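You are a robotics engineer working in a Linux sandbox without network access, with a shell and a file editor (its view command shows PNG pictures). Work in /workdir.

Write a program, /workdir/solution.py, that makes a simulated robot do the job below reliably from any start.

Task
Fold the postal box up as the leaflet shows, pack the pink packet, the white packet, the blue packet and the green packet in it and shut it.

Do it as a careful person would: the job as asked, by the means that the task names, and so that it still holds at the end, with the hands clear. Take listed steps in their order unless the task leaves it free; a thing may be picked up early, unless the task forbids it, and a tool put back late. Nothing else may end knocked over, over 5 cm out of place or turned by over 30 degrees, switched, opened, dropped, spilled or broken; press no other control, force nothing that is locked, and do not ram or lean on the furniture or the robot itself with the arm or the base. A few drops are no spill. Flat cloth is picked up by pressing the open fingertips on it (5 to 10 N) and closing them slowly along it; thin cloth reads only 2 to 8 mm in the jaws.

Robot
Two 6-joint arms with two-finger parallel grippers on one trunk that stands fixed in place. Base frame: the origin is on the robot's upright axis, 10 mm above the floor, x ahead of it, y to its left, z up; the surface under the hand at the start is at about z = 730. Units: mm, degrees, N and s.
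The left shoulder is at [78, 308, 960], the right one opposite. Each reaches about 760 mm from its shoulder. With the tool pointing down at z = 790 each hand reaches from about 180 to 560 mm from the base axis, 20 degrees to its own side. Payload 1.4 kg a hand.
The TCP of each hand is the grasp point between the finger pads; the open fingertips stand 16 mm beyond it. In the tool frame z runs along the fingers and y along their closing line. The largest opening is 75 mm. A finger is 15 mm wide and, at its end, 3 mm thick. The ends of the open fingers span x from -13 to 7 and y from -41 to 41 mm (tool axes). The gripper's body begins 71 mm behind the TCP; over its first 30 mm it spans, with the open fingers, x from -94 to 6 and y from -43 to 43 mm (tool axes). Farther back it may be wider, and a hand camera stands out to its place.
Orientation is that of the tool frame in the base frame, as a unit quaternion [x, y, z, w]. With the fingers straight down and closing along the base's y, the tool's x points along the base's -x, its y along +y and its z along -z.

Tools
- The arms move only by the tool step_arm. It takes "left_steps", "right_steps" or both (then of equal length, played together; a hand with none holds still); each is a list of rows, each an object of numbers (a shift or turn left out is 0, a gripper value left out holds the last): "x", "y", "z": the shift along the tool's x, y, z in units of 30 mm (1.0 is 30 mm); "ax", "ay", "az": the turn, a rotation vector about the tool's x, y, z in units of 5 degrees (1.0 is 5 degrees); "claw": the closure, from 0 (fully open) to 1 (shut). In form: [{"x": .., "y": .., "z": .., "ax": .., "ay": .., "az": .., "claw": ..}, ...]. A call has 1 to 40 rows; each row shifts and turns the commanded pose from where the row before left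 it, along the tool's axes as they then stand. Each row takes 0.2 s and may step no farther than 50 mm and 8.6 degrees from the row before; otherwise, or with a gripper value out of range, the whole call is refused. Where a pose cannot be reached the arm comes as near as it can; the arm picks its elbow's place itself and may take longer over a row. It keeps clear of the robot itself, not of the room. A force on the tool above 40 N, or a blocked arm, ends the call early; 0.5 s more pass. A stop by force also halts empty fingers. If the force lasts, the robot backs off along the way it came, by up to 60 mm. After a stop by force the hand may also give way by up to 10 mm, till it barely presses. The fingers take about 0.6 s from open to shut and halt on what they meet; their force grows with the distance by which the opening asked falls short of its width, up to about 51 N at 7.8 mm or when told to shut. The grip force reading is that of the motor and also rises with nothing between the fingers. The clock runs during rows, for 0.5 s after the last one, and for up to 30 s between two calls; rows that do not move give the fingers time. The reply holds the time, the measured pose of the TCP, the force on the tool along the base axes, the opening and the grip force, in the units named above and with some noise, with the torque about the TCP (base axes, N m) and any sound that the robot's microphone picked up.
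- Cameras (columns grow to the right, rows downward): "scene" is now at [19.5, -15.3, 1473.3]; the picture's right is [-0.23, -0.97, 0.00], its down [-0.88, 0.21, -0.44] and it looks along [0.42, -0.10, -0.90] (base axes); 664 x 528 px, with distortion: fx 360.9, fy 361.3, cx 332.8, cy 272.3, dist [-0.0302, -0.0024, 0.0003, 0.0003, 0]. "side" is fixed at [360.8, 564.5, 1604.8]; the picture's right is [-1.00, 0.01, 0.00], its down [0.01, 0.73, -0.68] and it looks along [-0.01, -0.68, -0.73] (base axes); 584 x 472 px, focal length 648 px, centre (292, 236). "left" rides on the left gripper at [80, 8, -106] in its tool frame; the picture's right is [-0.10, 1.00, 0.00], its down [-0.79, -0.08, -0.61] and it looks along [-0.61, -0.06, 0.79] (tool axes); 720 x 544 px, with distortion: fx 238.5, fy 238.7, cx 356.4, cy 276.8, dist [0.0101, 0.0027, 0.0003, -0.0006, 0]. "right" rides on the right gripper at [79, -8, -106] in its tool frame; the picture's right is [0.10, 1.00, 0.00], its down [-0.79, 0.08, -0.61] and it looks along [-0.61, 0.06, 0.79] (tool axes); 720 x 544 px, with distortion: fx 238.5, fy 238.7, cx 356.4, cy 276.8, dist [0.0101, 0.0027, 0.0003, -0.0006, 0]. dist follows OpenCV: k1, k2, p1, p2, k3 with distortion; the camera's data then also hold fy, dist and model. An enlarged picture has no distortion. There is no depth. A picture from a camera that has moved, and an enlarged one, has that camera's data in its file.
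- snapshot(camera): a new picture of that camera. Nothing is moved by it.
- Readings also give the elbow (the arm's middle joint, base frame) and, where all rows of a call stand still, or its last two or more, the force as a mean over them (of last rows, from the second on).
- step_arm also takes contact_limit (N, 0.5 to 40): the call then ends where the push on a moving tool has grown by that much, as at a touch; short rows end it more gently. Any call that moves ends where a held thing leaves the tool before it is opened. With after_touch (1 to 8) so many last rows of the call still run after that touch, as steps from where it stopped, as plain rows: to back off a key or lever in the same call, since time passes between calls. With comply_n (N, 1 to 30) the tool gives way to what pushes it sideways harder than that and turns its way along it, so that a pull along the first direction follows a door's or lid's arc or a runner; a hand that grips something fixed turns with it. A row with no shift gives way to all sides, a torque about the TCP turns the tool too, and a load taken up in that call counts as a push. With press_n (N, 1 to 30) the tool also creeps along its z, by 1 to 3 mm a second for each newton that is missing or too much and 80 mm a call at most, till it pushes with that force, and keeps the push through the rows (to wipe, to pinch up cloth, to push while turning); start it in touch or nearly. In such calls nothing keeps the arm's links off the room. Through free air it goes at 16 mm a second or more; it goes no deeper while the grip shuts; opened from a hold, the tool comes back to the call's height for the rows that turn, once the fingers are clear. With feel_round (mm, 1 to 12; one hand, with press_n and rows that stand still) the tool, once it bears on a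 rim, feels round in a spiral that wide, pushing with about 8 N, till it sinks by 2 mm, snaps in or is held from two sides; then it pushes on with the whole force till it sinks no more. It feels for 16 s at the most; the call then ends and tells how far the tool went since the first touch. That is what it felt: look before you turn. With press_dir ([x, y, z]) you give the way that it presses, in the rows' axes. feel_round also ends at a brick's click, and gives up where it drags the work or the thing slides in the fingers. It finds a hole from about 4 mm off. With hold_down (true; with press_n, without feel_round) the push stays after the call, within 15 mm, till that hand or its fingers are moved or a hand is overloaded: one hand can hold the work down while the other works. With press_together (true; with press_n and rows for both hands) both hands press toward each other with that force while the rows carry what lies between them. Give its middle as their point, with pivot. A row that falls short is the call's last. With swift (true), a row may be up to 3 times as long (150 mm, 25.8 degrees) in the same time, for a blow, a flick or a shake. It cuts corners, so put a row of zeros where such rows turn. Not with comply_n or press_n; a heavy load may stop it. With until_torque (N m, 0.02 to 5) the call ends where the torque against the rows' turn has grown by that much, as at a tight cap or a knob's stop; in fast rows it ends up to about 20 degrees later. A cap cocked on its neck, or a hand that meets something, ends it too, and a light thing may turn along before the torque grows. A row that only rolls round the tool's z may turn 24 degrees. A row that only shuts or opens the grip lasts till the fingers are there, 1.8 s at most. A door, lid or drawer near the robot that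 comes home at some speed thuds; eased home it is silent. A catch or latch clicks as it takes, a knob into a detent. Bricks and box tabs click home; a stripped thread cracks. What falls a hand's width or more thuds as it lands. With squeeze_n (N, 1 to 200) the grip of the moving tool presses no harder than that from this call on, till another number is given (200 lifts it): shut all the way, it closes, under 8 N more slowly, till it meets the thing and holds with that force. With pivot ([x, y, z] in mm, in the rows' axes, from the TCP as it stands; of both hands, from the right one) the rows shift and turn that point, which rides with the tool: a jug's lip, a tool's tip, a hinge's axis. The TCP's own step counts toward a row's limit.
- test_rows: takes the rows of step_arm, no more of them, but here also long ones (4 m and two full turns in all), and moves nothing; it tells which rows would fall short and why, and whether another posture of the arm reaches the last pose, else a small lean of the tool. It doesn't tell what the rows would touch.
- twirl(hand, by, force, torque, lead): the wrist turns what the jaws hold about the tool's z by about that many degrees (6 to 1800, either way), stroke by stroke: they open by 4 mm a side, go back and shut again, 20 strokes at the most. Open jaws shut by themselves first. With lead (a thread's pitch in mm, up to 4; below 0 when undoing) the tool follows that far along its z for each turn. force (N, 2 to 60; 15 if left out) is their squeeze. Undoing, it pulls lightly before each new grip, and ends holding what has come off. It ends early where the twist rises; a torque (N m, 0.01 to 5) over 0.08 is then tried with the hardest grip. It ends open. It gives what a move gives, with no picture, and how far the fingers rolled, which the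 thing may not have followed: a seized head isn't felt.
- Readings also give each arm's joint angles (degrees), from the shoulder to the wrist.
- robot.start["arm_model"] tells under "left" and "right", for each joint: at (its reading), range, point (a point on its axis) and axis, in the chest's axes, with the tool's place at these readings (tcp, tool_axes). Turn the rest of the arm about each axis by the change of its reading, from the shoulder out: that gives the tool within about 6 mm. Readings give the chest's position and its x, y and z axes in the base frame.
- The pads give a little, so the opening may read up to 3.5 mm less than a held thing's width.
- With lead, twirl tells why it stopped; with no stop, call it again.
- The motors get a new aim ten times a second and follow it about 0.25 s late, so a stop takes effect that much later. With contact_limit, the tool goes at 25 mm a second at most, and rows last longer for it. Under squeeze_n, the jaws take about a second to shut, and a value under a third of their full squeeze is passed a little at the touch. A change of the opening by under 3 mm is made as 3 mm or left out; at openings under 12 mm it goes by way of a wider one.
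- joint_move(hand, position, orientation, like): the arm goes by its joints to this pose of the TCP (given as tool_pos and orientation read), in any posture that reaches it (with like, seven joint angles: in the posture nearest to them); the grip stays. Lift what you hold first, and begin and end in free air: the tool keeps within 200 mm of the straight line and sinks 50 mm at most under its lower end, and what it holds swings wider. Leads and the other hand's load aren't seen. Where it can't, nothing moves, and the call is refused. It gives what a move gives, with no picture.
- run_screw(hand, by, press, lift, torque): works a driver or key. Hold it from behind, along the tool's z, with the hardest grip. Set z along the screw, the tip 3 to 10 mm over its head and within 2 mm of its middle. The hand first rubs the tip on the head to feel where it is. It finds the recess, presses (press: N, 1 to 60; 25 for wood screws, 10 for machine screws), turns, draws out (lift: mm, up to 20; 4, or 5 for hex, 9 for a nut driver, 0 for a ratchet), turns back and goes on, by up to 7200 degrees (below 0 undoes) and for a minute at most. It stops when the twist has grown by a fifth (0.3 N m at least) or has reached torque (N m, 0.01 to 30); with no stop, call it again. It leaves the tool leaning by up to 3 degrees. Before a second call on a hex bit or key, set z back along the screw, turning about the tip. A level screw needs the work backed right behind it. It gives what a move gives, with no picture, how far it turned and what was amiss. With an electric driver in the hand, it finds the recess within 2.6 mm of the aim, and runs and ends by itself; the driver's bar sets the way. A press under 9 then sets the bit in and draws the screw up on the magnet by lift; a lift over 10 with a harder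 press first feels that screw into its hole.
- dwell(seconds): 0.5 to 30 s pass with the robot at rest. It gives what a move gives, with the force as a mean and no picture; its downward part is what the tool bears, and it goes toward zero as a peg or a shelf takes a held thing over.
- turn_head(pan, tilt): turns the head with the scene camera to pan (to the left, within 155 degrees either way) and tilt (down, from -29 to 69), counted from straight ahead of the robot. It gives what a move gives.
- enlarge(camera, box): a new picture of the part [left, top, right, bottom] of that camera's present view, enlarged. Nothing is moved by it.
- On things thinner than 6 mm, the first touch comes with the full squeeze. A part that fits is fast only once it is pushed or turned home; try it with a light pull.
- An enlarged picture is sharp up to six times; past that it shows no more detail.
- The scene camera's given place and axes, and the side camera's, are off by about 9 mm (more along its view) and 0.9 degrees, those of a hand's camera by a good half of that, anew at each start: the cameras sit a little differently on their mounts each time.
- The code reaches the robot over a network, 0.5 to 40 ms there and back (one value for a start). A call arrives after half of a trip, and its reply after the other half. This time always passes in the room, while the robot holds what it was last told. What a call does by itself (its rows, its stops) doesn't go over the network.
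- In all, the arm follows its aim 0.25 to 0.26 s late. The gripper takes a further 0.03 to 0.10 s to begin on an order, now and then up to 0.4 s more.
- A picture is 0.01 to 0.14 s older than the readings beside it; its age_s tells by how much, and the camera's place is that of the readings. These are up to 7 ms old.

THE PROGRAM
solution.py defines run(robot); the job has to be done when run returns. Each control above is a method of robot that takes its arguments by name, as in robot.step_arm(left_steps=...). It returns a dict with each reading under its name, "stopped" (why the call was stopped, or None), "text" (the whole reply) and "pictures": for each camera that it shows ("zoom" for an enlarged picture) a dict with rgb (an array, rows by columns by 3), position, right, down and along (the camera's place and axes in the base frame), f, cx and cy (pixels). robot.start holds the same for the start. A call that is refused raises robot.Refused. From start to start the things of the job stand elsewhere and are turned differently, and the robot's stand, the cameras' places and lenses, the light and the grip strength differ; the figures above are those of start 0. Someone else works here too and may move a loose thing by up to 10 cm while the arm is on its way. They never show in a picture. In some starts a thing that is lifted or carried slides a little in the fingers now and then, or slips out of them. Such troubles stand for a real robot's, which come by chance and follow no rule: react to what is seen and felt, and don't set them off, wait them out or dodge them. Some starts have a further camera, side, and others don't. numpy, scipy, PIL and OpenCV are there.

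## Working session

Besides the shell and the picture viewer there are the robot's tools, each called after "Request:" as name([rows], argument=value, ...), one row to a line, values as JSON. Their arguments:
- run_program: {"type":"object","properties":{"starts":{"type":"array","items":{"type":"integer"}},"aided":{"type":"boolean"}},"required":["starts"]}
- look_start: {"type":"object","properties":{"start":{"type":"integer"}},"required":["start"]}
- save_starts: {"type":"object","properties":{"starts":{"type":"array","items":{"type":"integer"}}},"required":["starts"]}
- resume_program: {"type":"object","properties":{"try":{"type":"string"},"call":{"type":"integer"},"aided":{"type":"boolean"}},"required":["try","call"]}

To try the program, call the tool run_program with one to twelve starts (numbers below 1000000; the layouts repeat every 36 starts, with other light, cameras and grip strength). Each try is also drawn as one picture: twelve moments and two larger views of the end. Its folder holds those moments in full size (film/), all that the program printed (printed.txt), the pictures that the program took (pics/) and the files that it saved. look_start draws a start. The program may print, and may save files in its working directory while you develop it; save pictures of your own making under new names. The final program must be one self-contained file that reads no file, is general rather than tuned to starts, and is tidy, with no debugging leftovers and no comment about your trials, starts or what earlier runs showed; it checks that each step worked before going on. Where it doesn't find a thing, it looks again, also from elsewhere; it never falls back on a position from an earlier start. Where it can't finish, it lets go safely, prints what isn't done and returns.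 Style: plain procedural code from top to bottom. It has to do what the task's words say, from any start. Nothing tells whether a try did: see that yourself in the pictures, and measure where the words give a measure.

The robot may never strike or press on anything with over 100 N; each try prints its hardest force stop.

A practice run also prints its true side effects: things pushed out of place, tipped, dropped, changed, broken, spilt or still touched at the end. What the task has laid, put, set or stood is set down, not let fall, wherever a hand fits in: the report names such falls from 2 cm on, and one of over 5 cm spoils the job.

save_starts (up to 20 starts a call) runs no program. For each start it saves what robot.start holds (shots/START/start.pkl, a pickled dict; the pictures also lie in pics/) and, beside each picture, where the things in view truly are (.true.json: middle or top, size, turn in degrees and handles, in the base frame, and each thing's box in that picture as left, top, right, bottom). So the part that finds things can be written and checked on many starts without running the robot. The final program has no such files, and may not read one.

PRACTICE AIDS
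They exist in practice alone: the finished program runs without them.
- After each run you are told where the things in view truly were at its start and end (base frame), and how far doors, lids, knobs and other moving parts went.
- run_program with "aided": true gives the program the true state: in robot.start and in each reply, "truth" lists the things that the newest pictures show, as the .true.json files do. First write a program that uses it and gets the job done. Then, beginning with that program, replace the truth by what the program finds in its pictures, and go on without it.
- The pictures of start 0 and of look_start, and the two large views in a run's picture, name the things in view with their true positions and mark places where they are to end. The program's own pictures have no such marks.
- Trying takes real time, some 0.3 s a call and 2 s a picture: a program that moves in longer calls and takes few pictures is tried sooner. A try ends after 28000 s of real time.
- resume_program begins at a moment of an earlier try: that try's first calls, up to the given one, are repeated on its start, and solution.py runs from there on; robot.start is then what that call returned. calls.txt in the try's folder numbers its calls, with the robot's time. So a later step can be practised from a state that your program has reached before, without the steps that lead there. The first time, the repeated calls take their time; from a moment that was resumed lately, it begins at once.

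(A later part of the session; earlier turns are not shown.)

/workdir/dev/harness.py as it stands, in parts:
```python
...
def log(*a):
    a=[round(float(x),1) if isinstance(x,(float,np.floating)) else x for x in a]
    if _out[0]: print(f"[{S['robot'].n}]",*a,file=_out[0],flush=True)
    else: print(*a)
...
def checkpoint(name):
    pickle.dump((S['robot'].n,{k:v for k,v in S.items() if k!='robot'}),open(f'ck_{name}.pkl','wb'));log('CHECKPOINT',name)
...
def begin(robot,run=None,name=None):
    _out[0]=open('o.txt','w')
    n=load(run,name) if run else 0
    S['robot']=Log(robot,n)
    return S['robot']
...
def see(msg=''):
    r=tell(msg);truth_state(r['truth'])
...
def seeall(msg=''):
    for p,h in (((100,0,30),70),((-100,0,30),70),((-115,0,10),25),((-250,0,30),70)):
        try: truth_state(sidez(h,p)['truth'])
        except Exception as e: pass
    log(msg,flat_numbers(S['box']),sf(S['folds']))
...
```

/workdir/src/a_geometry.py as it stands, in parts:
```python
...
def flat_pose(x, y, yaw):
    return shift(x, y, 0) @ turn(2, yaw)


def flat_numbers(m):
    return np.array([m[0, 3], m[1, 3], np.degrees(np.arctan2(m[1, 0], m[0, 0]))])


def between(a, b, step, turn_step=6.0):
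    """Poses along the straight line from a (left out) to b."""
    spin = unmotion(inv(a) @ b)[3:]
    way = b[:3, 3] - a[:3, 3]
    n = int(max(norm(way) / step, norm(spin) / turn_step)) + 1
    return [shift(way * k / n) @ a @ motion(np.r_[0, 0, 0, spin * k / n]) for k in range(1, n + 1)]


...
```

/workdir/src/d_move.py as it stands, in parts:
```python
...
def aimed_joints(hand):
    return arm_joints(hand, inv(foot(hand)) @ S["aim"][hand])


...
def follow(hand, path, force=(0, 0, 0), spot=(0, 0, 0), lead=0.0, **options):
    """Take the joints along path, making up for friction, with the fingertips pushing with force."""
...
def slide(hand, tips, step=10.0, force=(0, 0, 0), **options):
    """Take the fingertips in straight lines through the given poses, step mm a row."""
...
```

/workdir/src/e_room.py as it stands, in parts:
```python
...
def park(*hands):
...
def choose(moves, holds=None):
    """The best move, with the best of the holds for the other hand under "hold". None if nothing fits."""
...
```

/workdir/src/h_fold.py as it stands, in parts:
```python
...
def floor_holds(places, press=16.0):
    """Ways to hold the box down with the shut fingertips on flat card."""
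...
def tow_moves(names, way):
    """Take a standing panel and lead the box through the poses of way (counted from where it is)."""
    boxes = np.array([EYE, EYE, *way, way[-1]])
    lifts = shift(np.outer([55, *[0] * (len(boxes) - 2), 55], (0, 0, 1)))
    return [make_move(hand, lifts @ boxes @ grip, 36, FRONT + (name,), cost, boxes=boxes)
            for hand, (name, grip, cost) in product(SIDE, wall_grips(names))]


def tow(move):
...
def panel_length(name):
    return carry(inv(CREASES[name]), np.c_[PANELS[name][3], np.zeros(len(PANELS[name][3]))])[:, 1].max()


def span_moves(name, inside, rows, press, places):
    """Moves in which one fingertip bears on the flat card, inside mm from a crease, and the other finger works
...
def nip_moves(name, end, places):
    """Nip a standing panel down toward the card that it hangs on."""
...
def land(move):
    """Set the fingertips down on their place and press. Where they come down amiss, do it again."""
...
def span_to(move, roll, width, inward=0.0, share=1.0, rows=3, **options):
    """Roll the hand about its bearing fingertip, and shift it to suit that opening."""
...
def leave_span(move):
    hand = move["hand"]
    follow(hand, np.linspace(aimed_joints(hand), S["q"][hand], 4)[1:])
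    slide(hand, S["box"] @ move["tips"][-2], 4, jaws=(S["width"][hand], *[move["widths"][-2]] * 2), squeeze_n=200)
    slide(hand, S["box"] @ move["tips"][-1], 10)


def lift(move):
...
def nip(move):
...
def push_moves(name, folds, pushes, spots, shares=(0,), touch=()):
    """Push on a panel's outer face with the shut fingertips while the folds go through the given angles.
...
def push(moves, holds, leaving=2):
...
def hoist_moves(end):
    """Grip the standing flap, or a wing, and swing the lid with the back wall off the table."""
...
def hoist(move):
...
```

```bash
cd /workdir; cat src/h_fold.py
```

```text
# ---------------------------------------------------------------- folding

def pointing(heading, lean=0.0):
    """Fingers down, camera toward heading, leaning by lean within the fingers' own plane (positive:
    the camera rises). The lower corner of the fingertips lies at the origin."""
    return turn(2, heading) @ turn(1, -lean) @ turn(0, 180) @ shift(np.interp(lean, (-4, 4), (-6, 4)), 0, 0)


def floor_holds(places, press=16.0):
    """Ways to hold the box down with the shut fingertips on flat card."""
    holds = []
    for hand, (x, y), heading, lean, roll in product(SIDE, places, range(0, 360, 30), (-40, -20, 0, 20), (-35, -18, 0, 18, 35)):
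        tip = shift(x, y, CARD) @ turn(2, heading) @ turn(0, roll) @ pointing(0, lean)
        holds.append(make_move(hand, [shift(0, 0, 65) @ tip, shift(0, 0, 8) @ tip, tip, tip], 0,
                               ("table", "floor", "back", "lid"), np.hypot(lean + 10, roll) * press / 60,
                               [(0, 0, 0)] * 3 + [(0, 0, -press)]))
    return holds


def stop_holds(end, folds):
    """Ways to set the shut fingertips against the front (end = 1) or back (-1) wall, from outside."""
    holds = []
    for hand, y, lie in product(SIDE, (0, -25, 25), LIES):
        if end * lie[0, 2] < -0.4:
            edges = carry(lie, FINGER_EDGES)
            off = -(end * edges[edges[:, 2] < 22, 0]).min()
            tip = shift(end * (93.1 + off), y, 28) @ lie
            holds.append(make_move(hand, [shift(45 * end, 0, 45) @ tip, shift(12 * end, 0, 0) @ tip, tip, tip], 0, LID,
                                   off + abs(y) / 4, [(0, 0, 0)] * 3 + [(-0.4 * end, 0, 0)], folds=folds))
    return holds


def take_hold(hold):
    begin_move(hold)
    return go_through(hold, 1, 1, 12) and go_through(hold, 2, 2, 2.5) and go_through(hold, 3, 3)


def leave_hold(hold):
    slide(hold["hand"], tip_pose(hold["hand"]))
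    slide(hold["hand"], S["box"] @ hold["tips"][0], 10)


def wall_grips(names, places=(0, -45, 45), leans=(-35, -20, -5, 10), out=22):
    """(name, fingertip pose, cost) for each way to take one of those standing panels from above."""
    return [(name, crease_frame(name) @ shift(along, out, 3.4 * (name == "front")) @ turn(0, -90)
             @ pointing(heading, lean), abs(lean + 5) / 4 + abs(along) / 15)
            for name, along, heading, lean in product(names, places, (0, 180), leans)]


def tow_moves(names, way):
    """Take a standing panel and lead the box through the poses of way (counted from where it is)."""
    boxes = np.array([EYE, EYE, *way, way[-1]])
    lifts = shift(np.outer([55, *[0] * (len(boxes) - 2), 55], (0, 0, 1)))
    return [make_move(hand, lifts @ boxes @ grip, 36, FRONT + (name,), cost, boxes=boxes)
            for hand, (name, grip, cost) in product(SIDE, wall_grips(names))]


def tow(move):
    hand, last = move["hand"], len(move["tips"]) - 1
    park(OTHER[hand])
    begin_move(move)
    if go_through(move, 1, 1, 8):
        set_jaws(hand, 0, squeeze_n=25)
        go_through(move, 2, last - 1, 5, jaws=0)
    set_jaws(hand, 36, squeeze_n=200)
    slide(hand, shift(0, 0, 55) @ tip_pose(hand))
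    S["box"] = S["box"] @ move["boxes"][-1]


def panel_length(name):
    return carry(inv(CREASES[name]), np.c_[PANELS[name][3], np.zeros(len(PANELS[name][3]))])[:, 1].max()


def span_moves(name, inside, rows, press, places):
    """Moves in which one fingertip bears on the flat card, inside mm from a crease, and the other finger works
    the panel from outside. A row: roll of the hand about that fingertip, opening, and the panel's angle."""
    rolls, widths, angles = np.array([rows[0]] * 3 + rows + [rows[-1]], float).T
    crease = crease_frame(name, {name: 0})
    lifts = shift(np.outer([60, 7, *[0] * len(rows), 5, 55], (0, 0, 1)))
    spans = lifts @ turn(0, rolls) @ shift(np.outer(widths / 2, (0, 1, 0)))
    forces = [(0, 0, 0)] * 3 + [(0, 0, -press)] * (len(rows) - 1) + [(0, 0, 0)] * 2
    moves = []
    for hand, along, heading, lean in product(SIDE, places, (0, 180), (-30, -18, -6, 6, 18, 30)):
        bearing, lie = crease @ shift(along, -inside, CARD / 2), pointing(heading, lean)
        moves.append(make_move(hand, bearing @ spans @ lie, widths, ("table", PANELS[name][0], name, "front"),
                               abs(lean) / 4 + abs(along) / 15, forces, finger=0.8 * np.cos(np.radians(heading)),
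                               folds={name: angles}, bearing=bearing, lie=lie, rolls=rolls))
    return moves


def lift_moves(name, roll, places):
    """Close the jaws on the edge of a panel that lies low, and roll the hand inward."""
    start, length = S["folds"][name], panel_length(name)
    across = length * np.cos(np.radians(start))
    inside = 61 - across
    rows = [(-2, 75, start), (-2, 61, start), (roll / 2, 56, start + 0.8 * roll), (roll, across, start + 12 + roll),
            (roll / 2, 70, start + 20)]
    return span_moves(name, inside, rows, 25 if start < 15 else 20, places)


def nip_moves(name, end, places):
    """Nip a standing panel down toward the card that it hangs on."""
    start, length = S["folds"][name], panel_length(name)
    inside, out = min(length + 3, 61 - length * np.cos(np.radians(start)), 47), 0.62 * length
    angles = np.linspace(start, end if inside > 0.85 * length else 115, 9)
    edge, tip = ((r - 1.5j) * np.exp(1j * np.radians(angles)) + inside - 1.5j for r in (length, out))
    rolls = np.radians(np.clip(np.degrees(np.angle(tip)), -2, np.clip(0.8 * (angles - 55), -2, 38 if angles[-1] > 115 else 25)))
    widths = np.maximum((tip * np.exp(-1j * rolls)).real, (edge * np.exp(-1j * rolls)).real)
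    rows = list(zip(np.degrees(rolls), widths, angles))
    return span_moves(name, inside, [(rows[0][0], 75, start)] + rows + [(20, 75, 85)], 17, places)


def land(move):
    """Set the fingertips down on their place and press. Where they come down amiss, do it again."""
    hand, goal = move["hand"], S["box"] @ move["tips"][2]
    begin_move(move)
    move["offset"] = np.zeros(3)
    for _ in range(4):
        slide(hand, shift(move["offset"] + (0, 0, 10)) @ goal, 12)
        slide(hand, shift(move["offset"] - (0, 0, 4)) @ goal, 2.5)
        miss = (tip_pose(hand) - goal)[:3, 3] * (1, 1, 0)
        log("land", S["box"][:3, :3].T @ (tip_pose(hand) - goal)[:3, 3])
        if norm(miss) < 4:
            break
        move["offset"] -= 0.7 * miss
    forces = np.outer((0.1, 0.25, 0.45, 0.7, 1), S["box"][:3, :3] @ move["forces"][3])
    return follow(hand, [tip_joints(hand, shift(move["offset"]) @ goal)] * 5, forces,
                  (0, move.get("finger", 0) * move["widths"][3] / 2, 0))


def span_to(move, roll, width, inward=0.0, share=1.0, rows=3, **options):
    """Roll the hand about its bearing fingertip, and shift it to suit that opening."""
    hand, bearing = move["hand"], shift(move["offset"]) @ S["box"] @ move["bearing"]
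    goal = tip_joints(hand, bearing @ turn(0, roll) @ shift(0, width / 2, 0) @ move["lie"])
    force = bearing[:3, :3] @ (0, -inward, move["forces"][3][2])
    spot = (0, share * np.sign(move["finger"]) * width / 2, 0)
    ok = np.isfinite(goal).all() and follow(hand, np.linspace(S["want"][hand], goal, rows + 1)[1:], force, spot, **options)
    spantrace(move, roll, width)
    return ok


def leave_span(move):
    hand = move["hand"]
    follow(hand, np.linspace(aimed_joints(hand), S["q"][hand], 4)[1:])
    slide(hand, S["box"] @ move["tips"][-2], 4, jaws=(S["width"][hand], *[move["widths"][-2]] * 2), squeeze_n=200)
    slide(hand, S["box"] @ move["tips"][-1], 10)


def lift(move):
    hand = move["hand"]
    log("lift", hand, move["score"], move["path"][3])
    park(*SIDE)
    if land(move):
        span_to(move, -2, 63, 1, 0.75, jaws=56, squeeze_n=22)
        span_to(move, -2, 58, 5, 0.9, jaws=25)
        for roll in np.linspace(0, move["rolls"].max(), 5)[1:]:
            if S["width"][hand] < 28 or not span_to(move, roll, S["width"][hand], 6 - roll / 12, 1.25, 6, jaws=25):
                break
    leave_span(move)


def nip(move):
    hand = move["hand"]
    log("nip", hand, move["score"], move["path"][3])
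    park(*SIDE)
    if land(move):
        for roll, width in zip(move["rolls"][4:-2], move["widths"][4:-2]):
            if not span_to(move, roll, width, 3, 0.8, jaws=(S["width"][hand], width - 1), squeeze_n=20):
                break
    leave_span(move)


def list_finger_edges():
    """Points along the four long edges of the shut fingers."""
    depth = np.r_[0:30:1.5, 30:71:4]
    half = np.interp(depth, (0, 28, 70), (2, 6, 24))
    back = np.interp(depth, (0, 48, 60, 68), (-5, -48, -65, -92))
    return np.vstack([np.c_[x + 0 * depth, y, -depth] for x in (7, back) for y in (half, -half)])


FINGER_EDGES = list_finger_edges()
LIES = np.array([turn(2, toward) @ turn(1, tilt) @ turn(2, spin - toward) @ turn(0, 180)
                 for tilt, every in ((0, 360), (18, 60), (35, 30), (50, 30), (65, 30))
                 for toward in range(0, 360, every) for spin in range(0, 360, 30)])


def crease_moment(name, degrees):
    """Rough moment (N mm) with which a crease resists being bent on to that angle."""
    length = np.ptp(carry(inv(CREASES[name]), np.c_[PANELS[name][3], np.zeros(len(PANELS[name][3]))])[:, 0])
    rest = S["folds"][name]
    return 1.14 * length * np.clip((degrees - rest) / (19 + 0.52 * rest), 0, 1)


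def push_moves(name, folds, pushes, spots, shares=(0,), touch=()):
    """Push on a panel's outer face with the shut fingertips while the folds go through the given angles.
    A spot is counted along and out from the crease; the hand turns by a share of what the panel turns."""
    frames = crease_frame(name, folds)
    count = len(frames)
    corners = carry(inv(CREASES[name]), np.c_[PANELS[name][3], np.zeros(len(PANELS[name][3]))])
    low, high = corners.min(0), corners.max(0)
    forces = np.vstack([np.zeros((2, 3)), np.reshape(pushes, (-1, 1)) * frames[:, :3, 2], np.zeros((2, 3))])
    padded = {key: np.r_[angles[0], angles[0], angles, angles[-1], angles[-1]] for key, angles in folds.items()}
    moves = []
    for share, (along, out) in product(shares, spots):
        spins = [motion(np.r_[0, 0, 0, share * unmotion(frame @ inv(frames[count // 2]))[3:]]) for frame in frames]
        lies = np.array(spins) @ LIES[:, None]
        lies = lies[lies[:, :, 2, 2].max(1) < 0]
        x, y, z = np.moveaxis(np.swapaxes(frames[:, :3, :3], 1, 2) @ lies[..., :3, :3] @ FINGER_EDGES.T, -2, 0)
        out = np.reshape(out, (-1, 1))
        over = (x + along > low[0]) & (x + along < high[0]) & (y + out > low[1]) & (y + out < high[1])
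        off = np.where(over, z, 0).max(-1)
        tips = shift((frames @ (along, 0, -CARD / 2, 1))[:, :3] + out * frames[:, :3, 1] - off[..., None] * frames[:, :3, 2]) @ lies
        backward = unit(-frames[0, :3, 2] * (1, 1, frames[0, 2, 2] < 0) - 0.5 * tips[:, 0, :3, 2] * (1, 1, 0))
        before = shift((12 + 14 * max(frames[0, 2, 2], 0)) * backward) @ tips[:, 0]
        after = shift(-15 * frames[-1, :3, 2]) @ tips[:, -1] @ shift(0, 0, -10)
        tips = np.concatenate([np.stack([shift(0, 0, 25) @ before @ shift(0, 0, -25), before], 1), tips,
                               np.stack([after, shift(0, 0, 30) @ after @ shift(0, 0, -25)], 1)], 1)
        sunk = np.maximum(1.5 - (tips[..., 2, :3] @ FINGER_EDGES.T).min(-1) - tips[..., 2, 3], 0)
        tips[..., 2, 3] += sunk
        across = norm(np.cross(tips[..., :3, 2], forces), axis=-1).max(1)
        costs = 1.5 * off.max(1) + 2 * across + 3 * sunk.max(1) + abs(along - spots[0][0]) / 15
        moves += [make_move(hand, tip, 0, ("table", name, *touch), cost, forces, folds=padded)
                  for tip, cost, worst in zip(tips, costs, off.max(1)) if worst < 18 for hand in SIDE]
    return moves


def bear_through(move, first, last, jaws=None, floating=()):
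    """Play poses one at a time, adding to the aims what the joints were held back by."""
    hand, hold = move["hand"], move.get("hold")
    lead, braced = np.zeros(6), np.zeros(3)
    for i in list(range(first, last + 1)) + [last]:
        brace = -0.6 * move["forces"][i] * (1, 1, 0)
        if hold and norm(brace - braced) > 0.6 + 0.05 * norm(hold["forces"][-1]):
            braced = brace
            follow(hold["hand"], [S["want"][hold["hand"]]], S["box"][:3, :3] @ (hold["forces"][-1] + brace))
        path = tip_joints(hand, S["box"] @ move["tips"][i:i + 1])
        if not follow(hand, path, S["box"][:3, :3] @ move["forces"][i], lead=lead, jaws=move["widths"][i] if jaws is None else jaws):
            return False
        if i in floating:
            rise = tip_pose(hand)[2, 3] - move["tips"][i][2, 3]
            path = tip_joints(hand, shift(0, 0, rise) @ S["box"] @ move["tips"][i:i + 1])
        lead = np.clip(lead + 0.8 * (path[0] - S["q"][hand]), -MOST_LEAD, MOST_LEAD)
        trace(move, i)
    return True


def push(moves, holds, leaving=2):
    move = choose(moves, holds)
    if move is None:
        return False
    hand, hold = move["hand"], move.get("hold")
    log("push", hand, move["score"], move["cost"], move["path"][2], move["path"][-3], move["tips"][2][:3, 2], move["tips"][2][:3, 0])
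    park(*SIDE)
    if hold:
        take_hold(hold)
    begin_move(move)
    last = len(move["tips"]) - 1 - leaving
    if go_through(move, 1, 1, 10):
        bear_through(move, 2, last)
    tell("pushed")
    go_through(move, last + 1, last + leaving, 6)
    if hold:
        leave_hold(hold)
    return True


FRONT = ("table", "front", "top", "inner", "left front ear", "right front ear")


def front_moves(rows):
    """Moves across the front wall. A row: x, z and tilt of the hand, opening, push along x and z, three folds."""
    x, z, tilt, width, fx, fz, front, top, inner = np.array(rows, float).T
    spans = shift(np.c_[x, 0 * x, z]) @ turn(1, tilt)
    return [make_move(hand, shift(0, along, 0) @ spans @ pointing(heading, lean), width, FRONT,
                      abs(lean) / 3 + abs(along) / 5, np.c_[fx, 0 * x, fz],
                      folds={"front": front, "top": top, "inner": inner})
            for hand, along, heading, lean in product(SIDE, (0, -22, 22), (90, -90), (-25, -12, 0, 12, 25))]


def on_inner_wall(front, top, inner, out):
    return carry(crease_frame("inner", {"front": front, "top": top, "inner": inner}), (0, out, -CARD / 2))[[0, 2]]


def moved(row, x, z):
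    return (row[0] + x, row[1] + z, row[2], row[3], 0, 0, *row[6:])


def stand_moves():
    """Push the inner wall up by its edge and right over, while the front wall stays down."""
    rows = []
    now = [S["folds"][name] for name in ("front", "top", "inner")]
    steps = (3, 17, 8, 5), (5, 26, 13, 5.5), (5, 38, 16, 5), (4, 52, 16, 4), (2, 68, 14, 3.5)
    for *folds, push in [(*now, 0)] + [step for step in steps if sum(step[:3]) > min(sum(now) + 6, 80)]:
        x, z = on_inner_wall(*folds, 46.2)
        rows.append((x + 2, max(z - 9, 1), 0, 0, -push, 0, *folds))
    for *folds, fx, fz in ((0, 86, 14, -4, -2), (0, 104, 14, -3.5, -3), (0, 118, 17, -3, -5), (0, 120, 33, -2, -6),
                           (0, 120, 50, -1, -6), (0, 120, 68, 0, -6)):
        x, z = on_inner_wall(*folds, 37)
        rows.append((x + 2, z, 0, 0, fx, fz, *folds))
    back = [(*on_inner_wall(*folds, 37) + (4, 3), 0, 0, 0, 0, *folds)
            for folds in ((0, 100, 55), (0, 80, 45), (0, 62, 32), (0, 45, 25))]
    return front_moves([moved(rows[0], 12, 50), moved(rows[0], 9, 3), *rows, *back, moved(back[-1], 10, 45)])


def raise_moves():
    """Grip the standing inner wall and draw the front wall up by it."""
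    now = [S["folds"][name] for name in ("front", "top", "inner")]
    edge, root = on_inner_wall(*now, 46.2), on_inner_wall(*now, -5)
    rows = [((edge[0] + root[0]) / 2, z, 0, 40, 0, 0, *now) for z in (edge[1] + 35, root[1] + 20)]
    for front in np.linspace(now[0], 70, 6):
        top, inner, a = 60 - 0.35 * front, 30 - 0.35 * front, np.radians(front)
        pull = 6 * (front > now[0])
        rows.append((*on_inner_wall(front, top, inner, 14) - (1.5, 0), -0.3 * front, 3,
                     -pull * np.sin(a), pull * np.cos(a), front, top, inner))
    return front_moves(rows + [(125, 56, -5, 3, 0, 0, 45, 40, 10), (122, 115, 0, 45, 0, 0, 38, 50, 20)])


def raise_front(move):
    hand = move["hand"]
    begin_move(move)
    if go_through(move, 1, 1, 6) and go_through(move, 2, 2, 2):
        set_jaws(hand, 0)
        st(hand)
        bear_through(move, 3, 7, jaws=0)
        go_through(move, 8, 8, jaws=0)
    set_jaws(hand, 45)
    go_through(move, 9, 9, 8)


def span_row(outer, tilt, width, *rest):
    """A row of front_moves from the place of the outer fingertip."""
    a = np.radians(tilt)
    return (outer[0] - width / 2 * np.cos(a), outer[1] + width / 2 * np.sin(a), tilt, width, *rest)


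def roll_moves():
    """The outer finger stands the front wall up and stays there; the other rolls the inner wall down."""
    now = [S["folds"][name] for name in ("front", "top", "inner")]
    rows = [span_row((93.1 + 48 * np.cos(np.radians(front)), 28), 0, 75, -push, 0, front, *now[1:])
            for front, push in zip(np.linspace(now[0], 82, 4), (0, 2, 3.5, 4.5))]
    rows += [span_row((96, 30), tilt, width, -7, 0, 84, *now[1:]) for tilt, width in ((20, 75), (40, 75), (44, 48))]
    for *folds, out, height, fx, fz in ((86, 32, 68, 28, 30, -5, -1), (88, 32, 88, 28, 30, -3, -4),
                                        (89, 35, 105, 28, 30, -2, -4)):
        outer = (93.1 + height * np.cos(np.radians(folds[0])), height)
        x, z = on_inner_wall(*folds, out) - outer
        rows.append(span_row(outer, np.degrees(np.arctan2(z, -x)), np.hypot(x, z), fx, fz, *folds))
    for tilt, width, fx, fz, top in S['plan']:
        rows.append(span_row((93.1, 26), tilt, width, fx, fz, 90, top, 180 - tilt - top))
    rows = [moved(rows[0], 10, 55), moved(rows[0], 10, 0)] + rows
    return front_moves(rows + [(88, 20, 0, 32, 0, 0, 90, 90, 90), (88, 110, 0, 32, 0, 0, 90, 90, 90)])


def hoist_moves(end):
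    """Grip the standing flap, or a wing, and swing the lid with the back wall off the table."""
    backs = np.r_[S["folds"]["back"], np.linspace(S["folds"]["back"], end, 6), [0.45 * end] * 2]
    moves = []
    grips = wall_grips(["flap", "left wing", "right wing"], (0, -30, 30), (-20, -5, 10, 25), 20)
    for hand, (name, grip, cost) in product(SIDE, grips):
        places = (crease_turn("back", backs - backs[0]) @ grip)[:, :3, 3]
        tips = shift(places) @ turn(1, (0.65 if name == "flap" else 0.4) * (backs - backs[0])) @ shift(-grip[:3, 3]) @ grip
        tips[[0, -1]] = tips[[0, -1]] @ shift(0, 0, -45)
        pulls = turn(1, backs)[:, :3, 2] * np.c_[[0, 0, 0.6, 1, 1, 1, 1, 0, 0]] * 330 / (-91.6 - grip[0, 3])
        moves.append(make_move(hand, tips, 36, (name,), cost + 25 * (name != "flap"), pulls, folds={"back": backs}, name=name))
    return moves


def hoist(move):
    hand = move["hand"]
    park(*SIDE)
    take_hold(move["hold"])
    begin_move(move)
    if go_through(move, 1, 1, 6):
        set_jaws(hand, 0, squeeze_n=20)
        bear_through(move, 2, 6, jaws=0)
        go_through(move, 7, 7, 8, jaws=0)
    set_jaws(hand, 36)
    go_through(move, 8, 8, 8)
    leave_hold(move["hold"])


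LID = ("table", "lid", "flap", "back", "front", "top", "inner")


def swing_moves():
    """Push the lid up from behind and on until it hangs over the box."""
    back, lid = S["folds"]["back"], S["folds"]["lid"]
    folds = {"back": np.r_[np.linspace(back, 90, 7), [90] * 7], "lid": np.r_[lid, [max(lid, 12)] * 6, np.linspace(20, 62, 7)]}
    outs = np.interp(folds["back"] + folds["lid"], (75, 125), (155, 90))
    return push_moves("lid", folds, np.r_[0, 240 / outs[1:]], [(0, outs), (-25, outs), (25, outs)], (0, 0.2), ("flap",))


def tuck_moves():
    """One fingertip bears on the lid while the other bends the flap in behind the front wall."""
    rows = []
    for lid, flap, width, push in ((55, 81, 72, (0, 0)), (62, 81, 72, (0, 0)), (70, 81, 72, (0.5, -1.6)), (70, 85, 0, (0, -1.6)),
                                   (70, 98, 0, (-2, -2)), (70, 110, 0, (-3.5, -2)), (74, 110, 0, (-3.5, -2)), (78, 108, 0, (-3.5, -2)),
                                   (81, 100, 0, (-3, -3)), (82, 95, 72, (0, -3)), (86, 92, 72, (0, -4)), (90, 90, 72, (0, -6)),
                                   (90, 90, 72, (0, -14)), (90, 90, 72, (0, 0)), (65, 90, 72, (0, 0))):
        folds = {"back": 90, "lid": lid, "flap": flap}
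        top = carry(crease_frame("lid", folds), (0, 146, -CARD / 2))[[0, 2]]
        x, z = carry(crease_frame("flap", folds), (0, 27, -CARD / 2))[[0, 2]] - top
        tilt, width = np.arctan2(-z, x) if width == 0 else 0.35, width or np.hypot(x, z)
        rows.append((*top + width / 2 * np.array([np.cos(tilt), -np.sin(tilt)]), np.degrees(tilt), width, *push, max(lid, 62), flap))
    x, z, tilt, width, fx, fz, lid, flap = np.array(rows).T
    lid[-1] = 90
    spans = shift(np.c_[x, 0 * x, z]) @ turn(1, tilt)
    return [make_move(hand, shift(0, along, 0) @ spans @ pointing(heading, lean), width, LID, abs(lean) / 3 + abs(along) / 5,
                      np.c_[fx, 0 * x, fz], folds={"back": 90 + 0 * x, "lid": lid, "flap": flap})
            for hand, along, heading, lean in product(SIDE, (0, -25, 25), (90, -90), (-25, -12, 0, 12, 25))]
```

```bash
cd /workdir; cat dev/harness.py; cat solution.py; cat dev/dry.py; cat dev/o
```

```text
# dev harness: loads src/*.py into one namespace, logs calls, checkpoints state
import glob,pickle,os,sys,time,copy
import numpy as np
np.set_printoptions(precision=1,suppress=True,linewidth=200)
for _f in sorted(glob.glob('/workdir/src/[a-z]_*.py')): exec(compile(open(_f).read(),_f,'exec'))
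_out=[None]
def log(*a):
    a=[round(float(x),1) if isinstance(x,(float,np.floating)) else x for x in a]
    if _out[0]: print(f"[{S['robot'].n}]",*a,file=_out[0],flush=True)
    else: print(*a)
class Log:
    def __init__(s,robot,n=0):
        s.r=robot;s.start=robot.start;s.Refused=robot.Refused;s.n=n;s.truth=robot.start.get('truth')
        s.f=open('log.pkl','wb');pickle.dump((n,'start',{},robot.start),s.f)
    def __getattr__(s,n):
        def f(**k):
            s.n+=1
            r=getattr(s.r,n)(**k);pickle.dump((s.n,n,k,r),s.f);s.f.flush();s.truth=r.get('truth')
            for l in r['text'].split('\n'):
                if 'sound' in l or 'click' in l or 'heard' in l or 'short' in l: log('TEXT',l)
            return r
        return f
def readlog(p):
    out=[]
    with open(rundir(p)+'/log.pkl','rb') as f:
        while True:
            try: out.append(pickle.load(f))
            except EOFError: return out
def rundir(p): return glob.glob(f'/workdir/runs/{int(p):03d}_*')[0]
def checkpoint(name):
    pickle.dump((S['robot'].n,{k:v for k,v in S.items() if k!='robot'}),open(f'ck_{name}.pkl','wb'));log('CHECKPOINT',name)
def load(run,name):
    n,st=pickle.load(open(f'{rundir(run)}/ck_{name}.pkl','rb'));S.update(st);S['trace']=0;S.setdefault('unsure',set());return n
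def begin(robot,run=None,name=None):
    _out[0]=open('o.txt','w')
    n=load(run,name) if run else 0
    S['robot']=Log(robot,n)
    return S['robot']
NAMES={'front wall':'front','wall top':'top','inner wall':'inner','back wall':'back','lid flap':'flap','left lid wing':'left wing','right lid wing':'right wing'}
def truefolds(things):
    return {NAMES.get(t['name'][11:],t['name'][11:]):t['now'] for t in things if 'now' in t and t['name'].startswith('postal box')}
def truebox(things):
    t=[t for t in things if t['name']=='postal box']
    return (t[0]['centre'],t[0]['yaw']-90,t[0]['tilt']) if t else None
def zoom(at,half=110):
    pic=S['scene_picture'];x,y=to_pixels(pic,carry(inv(S['scene']),at)).astype(int).tolist()
    return S['robot'].enlarge(camera='scene',box=[x-half,y-int(half*.79),x+half,y+int(half*.79)])
def tell(msg='',cam=None):
    r=S['robot'].snapshot(camera=cam) if cam else zoom(carry(S['box'],[-30,0,40]),130)
    log(msg,truebox(r['truth']),sf(truefolds(r['truth'])))
    return r
DOWN=turn(1,180)
def ori(heading,lean,side=0,roll=0):
    # box frame; fingers lean toward heading by lean; roll 0: camera side faces heading
    return turn(2,heading)@turn(1,-lean)@turn(0,side)@turn(0,180)@turn(2,roll)
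def at(p,R): return S['box']@shift(np.array(p,float))@R
def here(h): return (inv(S['box'])@tip_pose(h))[:3,3]
def jm(h,q):
    if np.shape(q)==(4,4): q=tip_joints(h,q)
    assert joint_room(q)>-8,q
    a=S['want'][h];n=int(np.abs(q-a).max()/6)+1
    follow(h,np.linspace(a,q,n+1)[1:])
def st(h,m=''): log(m,h,'tip',here(h),'want',(inv(S['box'])@tip_pose(h,S['want'][h]))[:3,3],'dq',S['q'][h]-S['want'][h],'F',S['box'][:3,:3].T@S['reply'][h+'_ft_force'],S['width'][h],S['reply'][h+'_finger_force'])
PARK=np.array([-45,10,80,80,90,0.])
def bf(*f): return S['box'][:3,:3]@f
def sync(r):
    c,yaw,_=truebox(r['truth']);S['box']=flat_pose(c[0],c[1],yaw)
def truth_state(things):
    S.setdefault('folds',{n:0. for n in CREASES});S.setdefault('packets',{});S.setdefault('obstacles',[])
    S['folds'].update(truefolds(things))
    if truebox(things): c,yaw,_=truebox(things);S['box']=flat_pose(c[0],c[1],yaw)
    for t in things:
        if t['name']=='packet':
            n=min(PACKETS,key=lambda n:norm(np.sort(PACKETS[n])-np.sort(t['size'])));S['packets'][n]=flat_pose(*t['centre'][:2],t['yaw'])
def true_leaflet(t):
    F=flat_pose(*t['centre'][:2],t['yaw'])
    if F[:2,1]@F[:2,3]<0: F=F@turn(2,180)
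    return [(F@shift(0,-96,0)@turn(0,60)@shift(0,152,-60),(210,152,60))]
def see(msg=''):
    r=tell(msg);truth_state(r['truth'])
def sidez(half=120,at=(0,0,40)):
    x,y=to_pixels(S['side_picture'],carry(inv(S['side'])@S['box'],at)).astype(int).tolist()
    return S['robot'].enlarge(camera='side',box=[max(x-half,0),max(0,y-int(half*.8)),min(x+half,583),min(471,y+int(half*.8))])
def felt(h):
    q=S['q'][h];J=np.array([force_lead(h,q[None],f)[0] for f in np.eye(3)]).T
    w=1/np.array([.3,.8,.7,.5,.5,.5])
    return S['box'][:3,:3].T@np.linalg.lstsq(J*w[:,None],(aimed_joints(h)-q)*w,rcond=None)[0]
def trace(move,i):
    if S.get('trace'):
        h=move['hand'];t=S['robot'].truth or [];f=truefolds(t);b=truebox(t)
        R=lambda v:' '.join(f'{x:.0f}' for x in v)
        log(i,' '.join(f"{short(k)} {v[i]:.0f}/{f.get(k,np.nan):.0f}" for k,v in move['folds'].items()),' '.join(f'{short(k)} {f.get(k,np.nan):.0f}' for k in S.get('watch',())),'| err',R(here(h)-move['tips'][i][:3,3]),'| F',R(felt(h)),'w',R([S['width'][h],S['reply'][h+'_finger_force']]),'| box',R(flat_numbers(inv(S['box'])@flat_pose(*b[0][:2],b[1]))) if b else '',b and b[2])
def short(k): return ''.join(w[0] for w in k.split()).upper() if ' ' in k else k
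def sf(f): return ' '.join(f'{short(k)} {f[k]:.0f}' for k in CREASES if abs(f.get(k,0))>.6)
def seeall(msg=''):
    for p,h in (((100,0,30),70),((-100,0,30),70),((-115,0,10),25),((-250,0,30),70)):
        try: truth_state(sidez(h,p)['truth'])
        except Exception as e: pass
    log(msg,flat_numbers(S['box']),sf(S['folds']))
def spantrace(move,roll,width):
    if S.get('trace'):
        h=move['hand'];t=S['robot'].truth or [];f=truefolds(t);b=truebox(t)
        R=lambda v:' '.join(f'{x:.0f}' for x in v)
        T=inv(S['box']@move['bearing'])@tip_pose(h)@inv(move['lie'])@shift(0,-S['width'][h]/2,0)
        log(' '.join(f"{short(k)} {f.get(k,np.nan):.0f}" for k in list(move['folds'])+list(S.get('watch',()))),'| roll',R([roll,unmotion(T)[3]]),'at',R(T[:3,3]),'| F',R(move['bearing'][:3,:3].T@felt(h)),'w',R([width,S['width'][h],S['reply'][h+'_finger_force']]),'| box',R(flat_numbers(inv(S['box'])@flat_pose(*b[0][:2],b[1]))) if b else '')
def why(moves,n=8):
    ms=within_reach(moves);log('why: reach',len(ms),'of',len(moves))
    for m in ms[:n]:
        sp=measure_room(m);balls=robot_balls(m['hand'],m['path'],m['widths'])
        blocks=work_blocks(S['box']@m.get('boxes',EYE),m.get('folds'))
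        near=balls[...,4:,:];out=[]
        g={k:block_gaps(near,*b) for k,b in blocks.items()};g['table']=near[...,2]-near[...,3]
        for k,x in g.items():
            out.append((1.5*x[:,:BODY-4].min()-3,k+' body',np.unravel_index(x[:,:BODY-4].argmin(),x[:,:BODY-4].shape)))
            if k not in m['touch']: out.append((3*x[:,BODY-4:].min()-3,k+' finger',x[:,BODY-4:].min(1).argmin()))
        for k,b in zip(('plate','mast','leaflet','o2','o3'),trunk_blocks()+S['obstacles']):
            x=block_gaps(near,*b);out.append((x.min()-8,k,np.unravel_index(x.argmin(),x.shape)))
        w=min(out,key=lambda o:o[0])
        log('  ',m['hand'],'score',m['score'],'spare',sp,'|',w[0],w[1],np.array(w[2]),m['path'][len(m['path'])//2])
exec(open('/workdir/dev/harness.py').read())
def run(robot):
    robot=begin(robot,46,'up');see();S['folds']['back']=31
    S['trace']=1;S['watch']=('left wing','right wing')
    m=choose(swing_moves(),stop_holds(1,{'back':90,'lid':62}));a=m['hand'];b=OTHER[a];log(a,m['score'],m['tips'][2][:3,2],m['tips'][-3][:3,2])
    take_hold(m['hold']);begin_move(m);go_through(m,1,1,10);bear_through(m,2,15)
    S['folds'].update(back=90,lid=62);sidez(90,(0,0,60));checkpoint('swung')
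    leave_hold(m.pop('hold'));see()
    t=choose([k for k in tuck_moves() if k['hand']==b]);log(t['score'])
    begin_move(t);bear_through(t,1,2)
    go_through(m,16,17,8)
    k=choose([k for k in stop_holds(-1,{'back':90,'lid':70}) if k['hand']==a]);log(k['score'])
    take_hold(k);checkpoint('backed')
    t['hold']=k
    bear_through(t,3,8);sidez(90,(0,0,60));checkpoint('tucked')
    bear_through(t,9,12);sidez(90,(0,0,60));checkpoint('pressed')
    go_through(t,13,14,5);see();leave_hold(k);see();sidez(90,(0,0,60))
# dry run of solution.py against a kinematic stand-in (no physics, no pictures)
import os,sys,time
src=open('/workdir/solution.py').read()
os.makedirs('/tmp/dry',exist_ok=True);os.chdir('/tmp/dry')
exec(src)
class Fake:
    Refused=RuntimeError
    start={'truth':[]}
    def __init__(s): s.p=None
    def rep(s):
        if s.p is None: s.p={h:foot(h)@arm_frames(h,S['q'][h])[-1] for h in SIDE};s.w=dict(S['width'])
        r={'stopped':None,'text':'','truth':[],'pictures':{}}
        for h in SIDE:
            q=arm_joints(h,inv(foot(h))@s.p[h]);assert np.isfinite(q).all(),'unreachable'
            r.update({h+'_tool_pos':s.p[h][:3,3],h+'_orientation':Rotation.from_matrix(s.p[h][:3,:3]).as_quat(),h+'_joint angles':np.insert(q,2,0),h+'_width':s.w[h],h+'_finger_force':0,h+'_ft_force':np.zeros(3)})
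        return r
    def step_arm(s,**k):
        s.rep()
        for h in SIDE:
            rows=k.get(h+'_steps') or []
            assert len(rows)<=40
            for r in rows:
                if 'claw' in r: s.w[h]=max(75*(1-r['claw']),2.3)
            if rows: s.p[h]=foot(h)@arm_frames(h,S['want'][h])[-1]
        return s.rep()
    def __getattr__(s,n): return lambda **k:s.rep()
t=time.time()
try: run(Fake())
finally: print(open('o.txt').read()[-int(sys.argv[1]) if len(sys.argv)>1 else -1500:],'dry time',round(time.time()-t,1))
#!/bin/bash
d=$(ls -dv /workdir/runs/* | tail -1); echo $d; cat $d/o.txt
```

```bash
cd /workdir; cat runs/044_start25/solution.py; grep -n -A14 "nip" runs/044_start25/o.txt | cut -c1-130 | tail -105; cat runs/046_start25/solution.py
```

```text
exec(open('/workdir/dev/harness.py').read())
def run(robot):
    robot=begin(robot,43,'wings');see()
    S['watch']=()
    tow(choose(tow_moves(['front'],between(EYE,inv(S['box'])@flat_pose(480,30,55),40,10))));park(*SIDE);see()
    S['trace']=1
    for n in ('flap','right wing',):
        for k in range(5):
            if S['folds'][n]>33:
                m=choose(nip_moves(n,170,(0,-25,25)));nip(m)
            else:
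                for roll in (44,36,28):
                    m=choose(lift_moves(n,roll,(0,-25,25)))
                    if m: break
                lift(m)
            S['folds'][n]=.6*(max(m['folds'][n])-13)
            seeall()
            if S['folds'][n]>80: break
    park(*SIDE);sidez(120,(-150,0,30))
    checkpoint('wings')
22:[744] nip right 56.2 [  8.7  30.3 127.4  26.3  84.9  47.2]
23-[751] land [-1.4  1.5  1.5]
24-[753] flap 42 | roll -2 -1 at 1 3 0 | F 1 -2 -22 w 61 62 0 | box -1 -1 -0
25-[754] flap 47 | roll -2 -1 at 0 3 0 | F 1 -2 -20 w 57 55 0 | box -1 -1 -0
26-[755] flap 54 | roll 4 5 at 0 3 0 | F 1 -1 -21 w 55 55 0 | box -1 -1 -0
27-[756] flap 66 | roll 12 12 at 1 2 0 | F 0 -1 -19 w 53 52 0 | box -1 -1 -0
28-[757] flap 78 | roll 19 19 at 1 1 0 | F 0 -1 -18 w 51 48 0 | box -1 -1 -0
29-[758] flap 82 | roll 25 25 at 1 0 0 | F -0 -1 -17 w 48 48 0 | box -1 -1 -0
30-[759] flap 92 | roll 25 25 at 1 1 0 | F 0 -2 -17 w 42 41 0 | box -1 -1 -0
31-[760] flap 102 | roll 25 25 at 1 2 0 | F 0 -2 -17 w 36 34 0 | box -1 -1 -0
32-[761] flap 108 | roll 25 25 at 1 2 0 | F 0 -2 -17 w 29 29 0 | box -1 -1 -0
33-[767]  [501.  71.  55.] front 90 top 79 inner 102 flap 57 RS 89 RFE 90 RBE -3 LS 89 LFE 90 LBE 83 LW 82
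34:[767] nip right 53.8 [ 21.2  26.4 129.2  16.2 106.3  58.4]
35-[771] land [-3.1  1.2  1.4]
36-[773] flap 57 | roll 2 3 at 3 4 -0 | F -1 -2 -19 w 63 61 0 | box -1 1 -0
37-[774] flap 70 | roll 13 13 at 3 3 0 | F -1 -1 -16 w 60 58 0 | box -1 1 -0
38-[775] flap 82 | roll 24 24 at 3 1 -0 | F -1 -2 -14 w 56 54 0 | box -1 1 -0
39-[776] flap 93 | roll 32 32 at 3 2 -0 | F -1 -3 -15 w 49 49 0 | box -1 1 -0
40-[777] flap 105 | roll 35 36 at 3 2 -0 | F -1 -3 -15 w 41 42 0 | box -1 1 -0
41-[778] flap 122 | roll 37 37 at 3 3 -1 | F -0 -4 -14 w 32 30 0 | box -1 1 -0
42-[779] flap 132 | roll 35 36 at 3 3 0 | F -0 -3 -16 w 26 24 0 | box -1 1 -0
43-[780] flap 141 | roll 29 31 at 2 4 0 | F -0 -3 -18 w 20 20 0 | box -1 1 -0
44-[781] flap 152 | roll 15 17 at 1 6 3 | F -0 -3 -19 w 16 16 22 | box -1 1 -0
45-[782] STOPPED stopped in row 3 (right hand): the held thing left the tool; the commanded pose is now the measured one
46-[788]  [503.  95.  58.] front 90 top 79 inner 102 flap 81 RS 89 RFE 90 RBE -3 LS 89 LFE 90 LBE 83 LW 82
47-[788] lift right 56.8 [ 51.9  42.2 100.8  31.1  91.2  -2.5]
48-[794] land [-4.7  0.1  0.9]
--
66:[827] nip right 58.5 [ 47.1  38.3 108.5  27.4  90.4 -10.3]
67-[832] land [-0.2  2.4  1. ]
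68-[834] RW 37 | roll -2 -2 at -1 5 -0 | F -0 -1 -19 w 61 60 0 | box -0 2 0
69-[835] RW 39 | roll -2 -2 at -1 5 -0 | F -0 -2 -18 w 57 57 1 | box -0 2 0
70-[836] RW 52 | roll 1 1 at -1 4 -0 | F -0 -1 -18 w 53 52 0 | box -0 2 0
71-[837] RW 65 | roll 9 9 at -1 3 -0 | F 0 -1 -15 w 51 49 0 | box -0 2 0
72-[838] RW 72 | roll 17 16 at -0 3 0 | F 1 -2 -13 w 49 49 0 | box -0 2 0
73-[839] RW 82 | roll 25 24 at -0 2 -0 | F 0 -3 -13 w 46 46 0 | box -0 2 0
74-[840] RW 91 | roll 25 25 at -0 3 -0 | F 0 -3 -13 w 41 39 0 | box -0 2 0
75-[841] RW 101 | roll 25 25 at -0 4 0 | F 0 -4 -14 w 34 32 0 | box -0 2 0
76-[842] RW 107 | roll 25 25 at -0 4 -0 | F -0 -4 -13 w 27 28 0 | box -0 2 0
77-[848]  [524.  86.  63.] front 90 top 79 inner 102 flap 81 RS 89 RFE 90 RBE -3 RW 56 LS 89 LFE 90 LBE 83 LW 82
78:[848] nip right 58.5 [ 41.6  39.8 105.2  30.2  87.2 -17.5]
79-[852] land [-0.6  0.4  1.2]
80-[854] RW 56 | roll 1 -0 at -1 0 -0 | F 0 -1 -19 w 63 61 0 | box 0 0 -0
81-[855] RW 69 | roll 12 11 at -1 -1 -0 | F 0 -1 -15 w 60 58 0 | box 0 0 -0
82-[856] RW 84 | roll 23 22 at -1 -2 -0 | F 1 -2 -14 w 55 54 0 | box 0 0 -0
83-[857] RW 96 | roll 33 32 at -1 -3 -0 | F 1 -2 -15 w 49 49 0 | box 0 0 -0
84-[858] RW 108 | roll 36 35 at -1 -2 -1 | F 0 -3 -15 w 41 42 0 | box 0 0 -0
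85-[859] RW 124 | roll 38 36 at -1 -1 -0 | F 0 -3 -14 w 31 30 0 | box 0 0 -0
86-[860] RW 135 | roll 37 36 at -0 -0 -0 | F 0 -3 -16 w 25 24 0 | box 0 0 -0
87-[861] RW 150 | roll 31 31 at -0 1 0 | F -0 -3 -17 w 19 18 0 | box 0 0 -0
88-[862] RW 162 | roll 17 17 at -1 1 1 | F -1 -3 -18 w 15 16 14 | box 0 0 -0
89-[863] STOPPED stopped in row 3 (right hand): the held thing left the tool; the commanded pose is now the measured one
90-[869]  [543.  82.  62.] front 90 top 79 inner 102 flap 81 RS 89 RFE 90 RBE -3 RW 88 LS 89 LFE 90 LBE 83 LW 82
91-[873] CHECKPOINT wings
exec(open('/workdir/dev/harness.py').read())
def run(robot):
    robot=begin(robot,45,'ears');see()
    S['trace']=1;S['watch']=('lid','flap')
    H=floor_holds([(x,y) for x in (0,30) for y in (-30,0,30)],14)
    m=choose(hoist_moves(42),H);log(m['hand'],m['name'],m['score'])
    hoist(m);S['folds']['back']=17;park(*SIDE);seeall();checkpoint('hoisted')
    S['watch']=('left back ear',)
    f={'back':np.r_[np.linspace(S['folds']['back'],90,8),90,90],'lid':np.r_[[S['folds']['lid']]*8,12,24]}
    log(push(push_moves('lid',f,np.r_[0,[1.5]*9],[(0,155),(-40,155),(40,155)],(0,.3),('flap',)),H))
    park(*SIDE);seeall();sidez(120,(-100,0,60))
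    checkpoint('up')
```

```bash
cd /workdir; python3 - <<'E'
import re
p='src/h_fold.py';s=open(p).read()
s=s.replace("""            (roll / 2, 70, start + 20)]
""","""            (0, 68, start + 20)]
""")
a=s.index("def nip_moves");b=s.index("def land(")
s=s[:a]+'''def nip_moves(name, end, places):
    """Nip a standing panel down toward the card that it hangs on."""
    start, length = S["folds"][name], panel_length(name)
    inside, out = min(length + 9, 64 - length * np.cos(np.radians(start))), 0.62 * length
    angles = np.linspace(start, min(end, np.interp(inside - length, (-12, 0, 6), (120, 150, 180))), 10)
    edge, tip = ((r - 1.5j) * np.exp(1j * np.radians(angles)) + inside - 1.5j for r in (length, out))
    rolls = np.radians(np.clip(np.degrees(np.angle(tip)), -2, np.clip(0.8 * (angles - 55), -2, 36)))
    widths = np.maximum((tip * np.exp(-1j * rolls)).real, (edge * np.exp(-1j * rolls)).real)
    rows = list(zip(np.degrees(rolls), widths, angles))
    rest = max(start, 0.6 * (angles[-1] - 13))
    return span_moves(name, inside, [(rows[0][0], 75, start)] + rows + [(25, 40, rest + 30), (15, 70, rest)], 17, places)


'''+s[b:]
a=s.index("def leave_span");b=s.index("def lift(")
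s=s[:a]+'''def leave_span(move):
    """Let the panel spring back while the fingertip still bears on the card, then rise."""
    hand = move["hand"]
    span_to(move, move["rolls"][-1], move["widths"][-1], rows=8, jaws=(S["width"][hand], move["widths"][-1]), squeeze_n=200)
    follow(hand, np.linspace(aimed_joints(hand), S["q"][hand], 4)[1:])
    slide(hand, S["box"] @ move["tips"][-2:], 8)


'''+s[b:]
s=s.replace('zip(move["rolls"][4:-2], move["widths"][4:-2])','zip(move["rolls"][4:-3], move["widths"][4:-3])')
s=s.replace('''span_to(move, roll, width, 3, 0.8, jaws''','''span_to(move, roll, width, 3, np.interp(width, (25, 40), (0, 0.8)), jaws''')
open(p,'w').write(s)
E
cat > solution.py <<'E'
exec(open('/workdir/dev/harness.py').read())
def run(robot):
    robot=begin(robot,45,'ears');see()
    S['trace']=1;S['watch']=()
    for n,e in (('left wing',170),('flap',178)):
        m=choose(nip_moves(n,e,(0,-25,25)))
        if not m:
            tow(choose(tow_moves(['front'],between(EYE,inv(S['box'])@flat_pose(480,30,55),40,10))));park(*SIDE);see()
            m=choose(nip_moves(n,e,(0,-25,25)))
        nip(m);seeall()
    S['trace']=0
    if norm(flat_numbers(S['box'])-(415,43,70))>25:
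        tow(choose(tow_moves(['front'],between(EYE,inv(S['box'])@flat_pose(415,43,70),40,10))));park(*SIDE);see()
    checkpoint('nipped')
    H=floor_holds([(x,y) for x in (0,30) for y in (-30,0,30)],14)
    m=choose(hoist_moves(42),H);log(m['hand'],m['name'],m['score'])
    hoist(m);S['folds']['back']=17;park(*SIDE);seeall()
    f={'back':np.r_[np.linspace(S['folds']['back'],90,8),90,90],'lid':np.r_[[S['folds']['lid']]*8,12,24]}
    log(push(push_moves('lid',f,np.r_[0,[1.5]*9],[(0,155),(-40,155),(40,155)],(0,.3),('flap',)),H))
    park(*SIDE);seeall();S['folds']['back']=31
    checkpoint('up')
E
python3 dev/dry.py 300
```

```text
push right 27.8 24.9 [-17.3  32.  129.4  15.9  40.5   9. ] [ 22.4  24.4 102.6  14.2  55.8  59.8] [ 0.8 -0.  -0.6] [ 0.  1. -0.]
[1002] pushed None 
[1005] True
[1011]  [415.  44.  69.] front 90 top 79 inner 102 back 17 flap 80 RS 89 RFE 90 RBE 84 RW 88 LS 89 LFE 90 LBE 83 LW 82
[1011] CHECKPOINT up
 dry time 3.7
```

Request:
resume_program(try="045", call=910, aided=true)

```text
refused: try: one of 037_start25, 038_start25, 039_start25, 040_start25, 041_start25, 042_start25, 043_start25, 044_start25, 045_start25, 046_start25, 047_start25, 048_start25
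```

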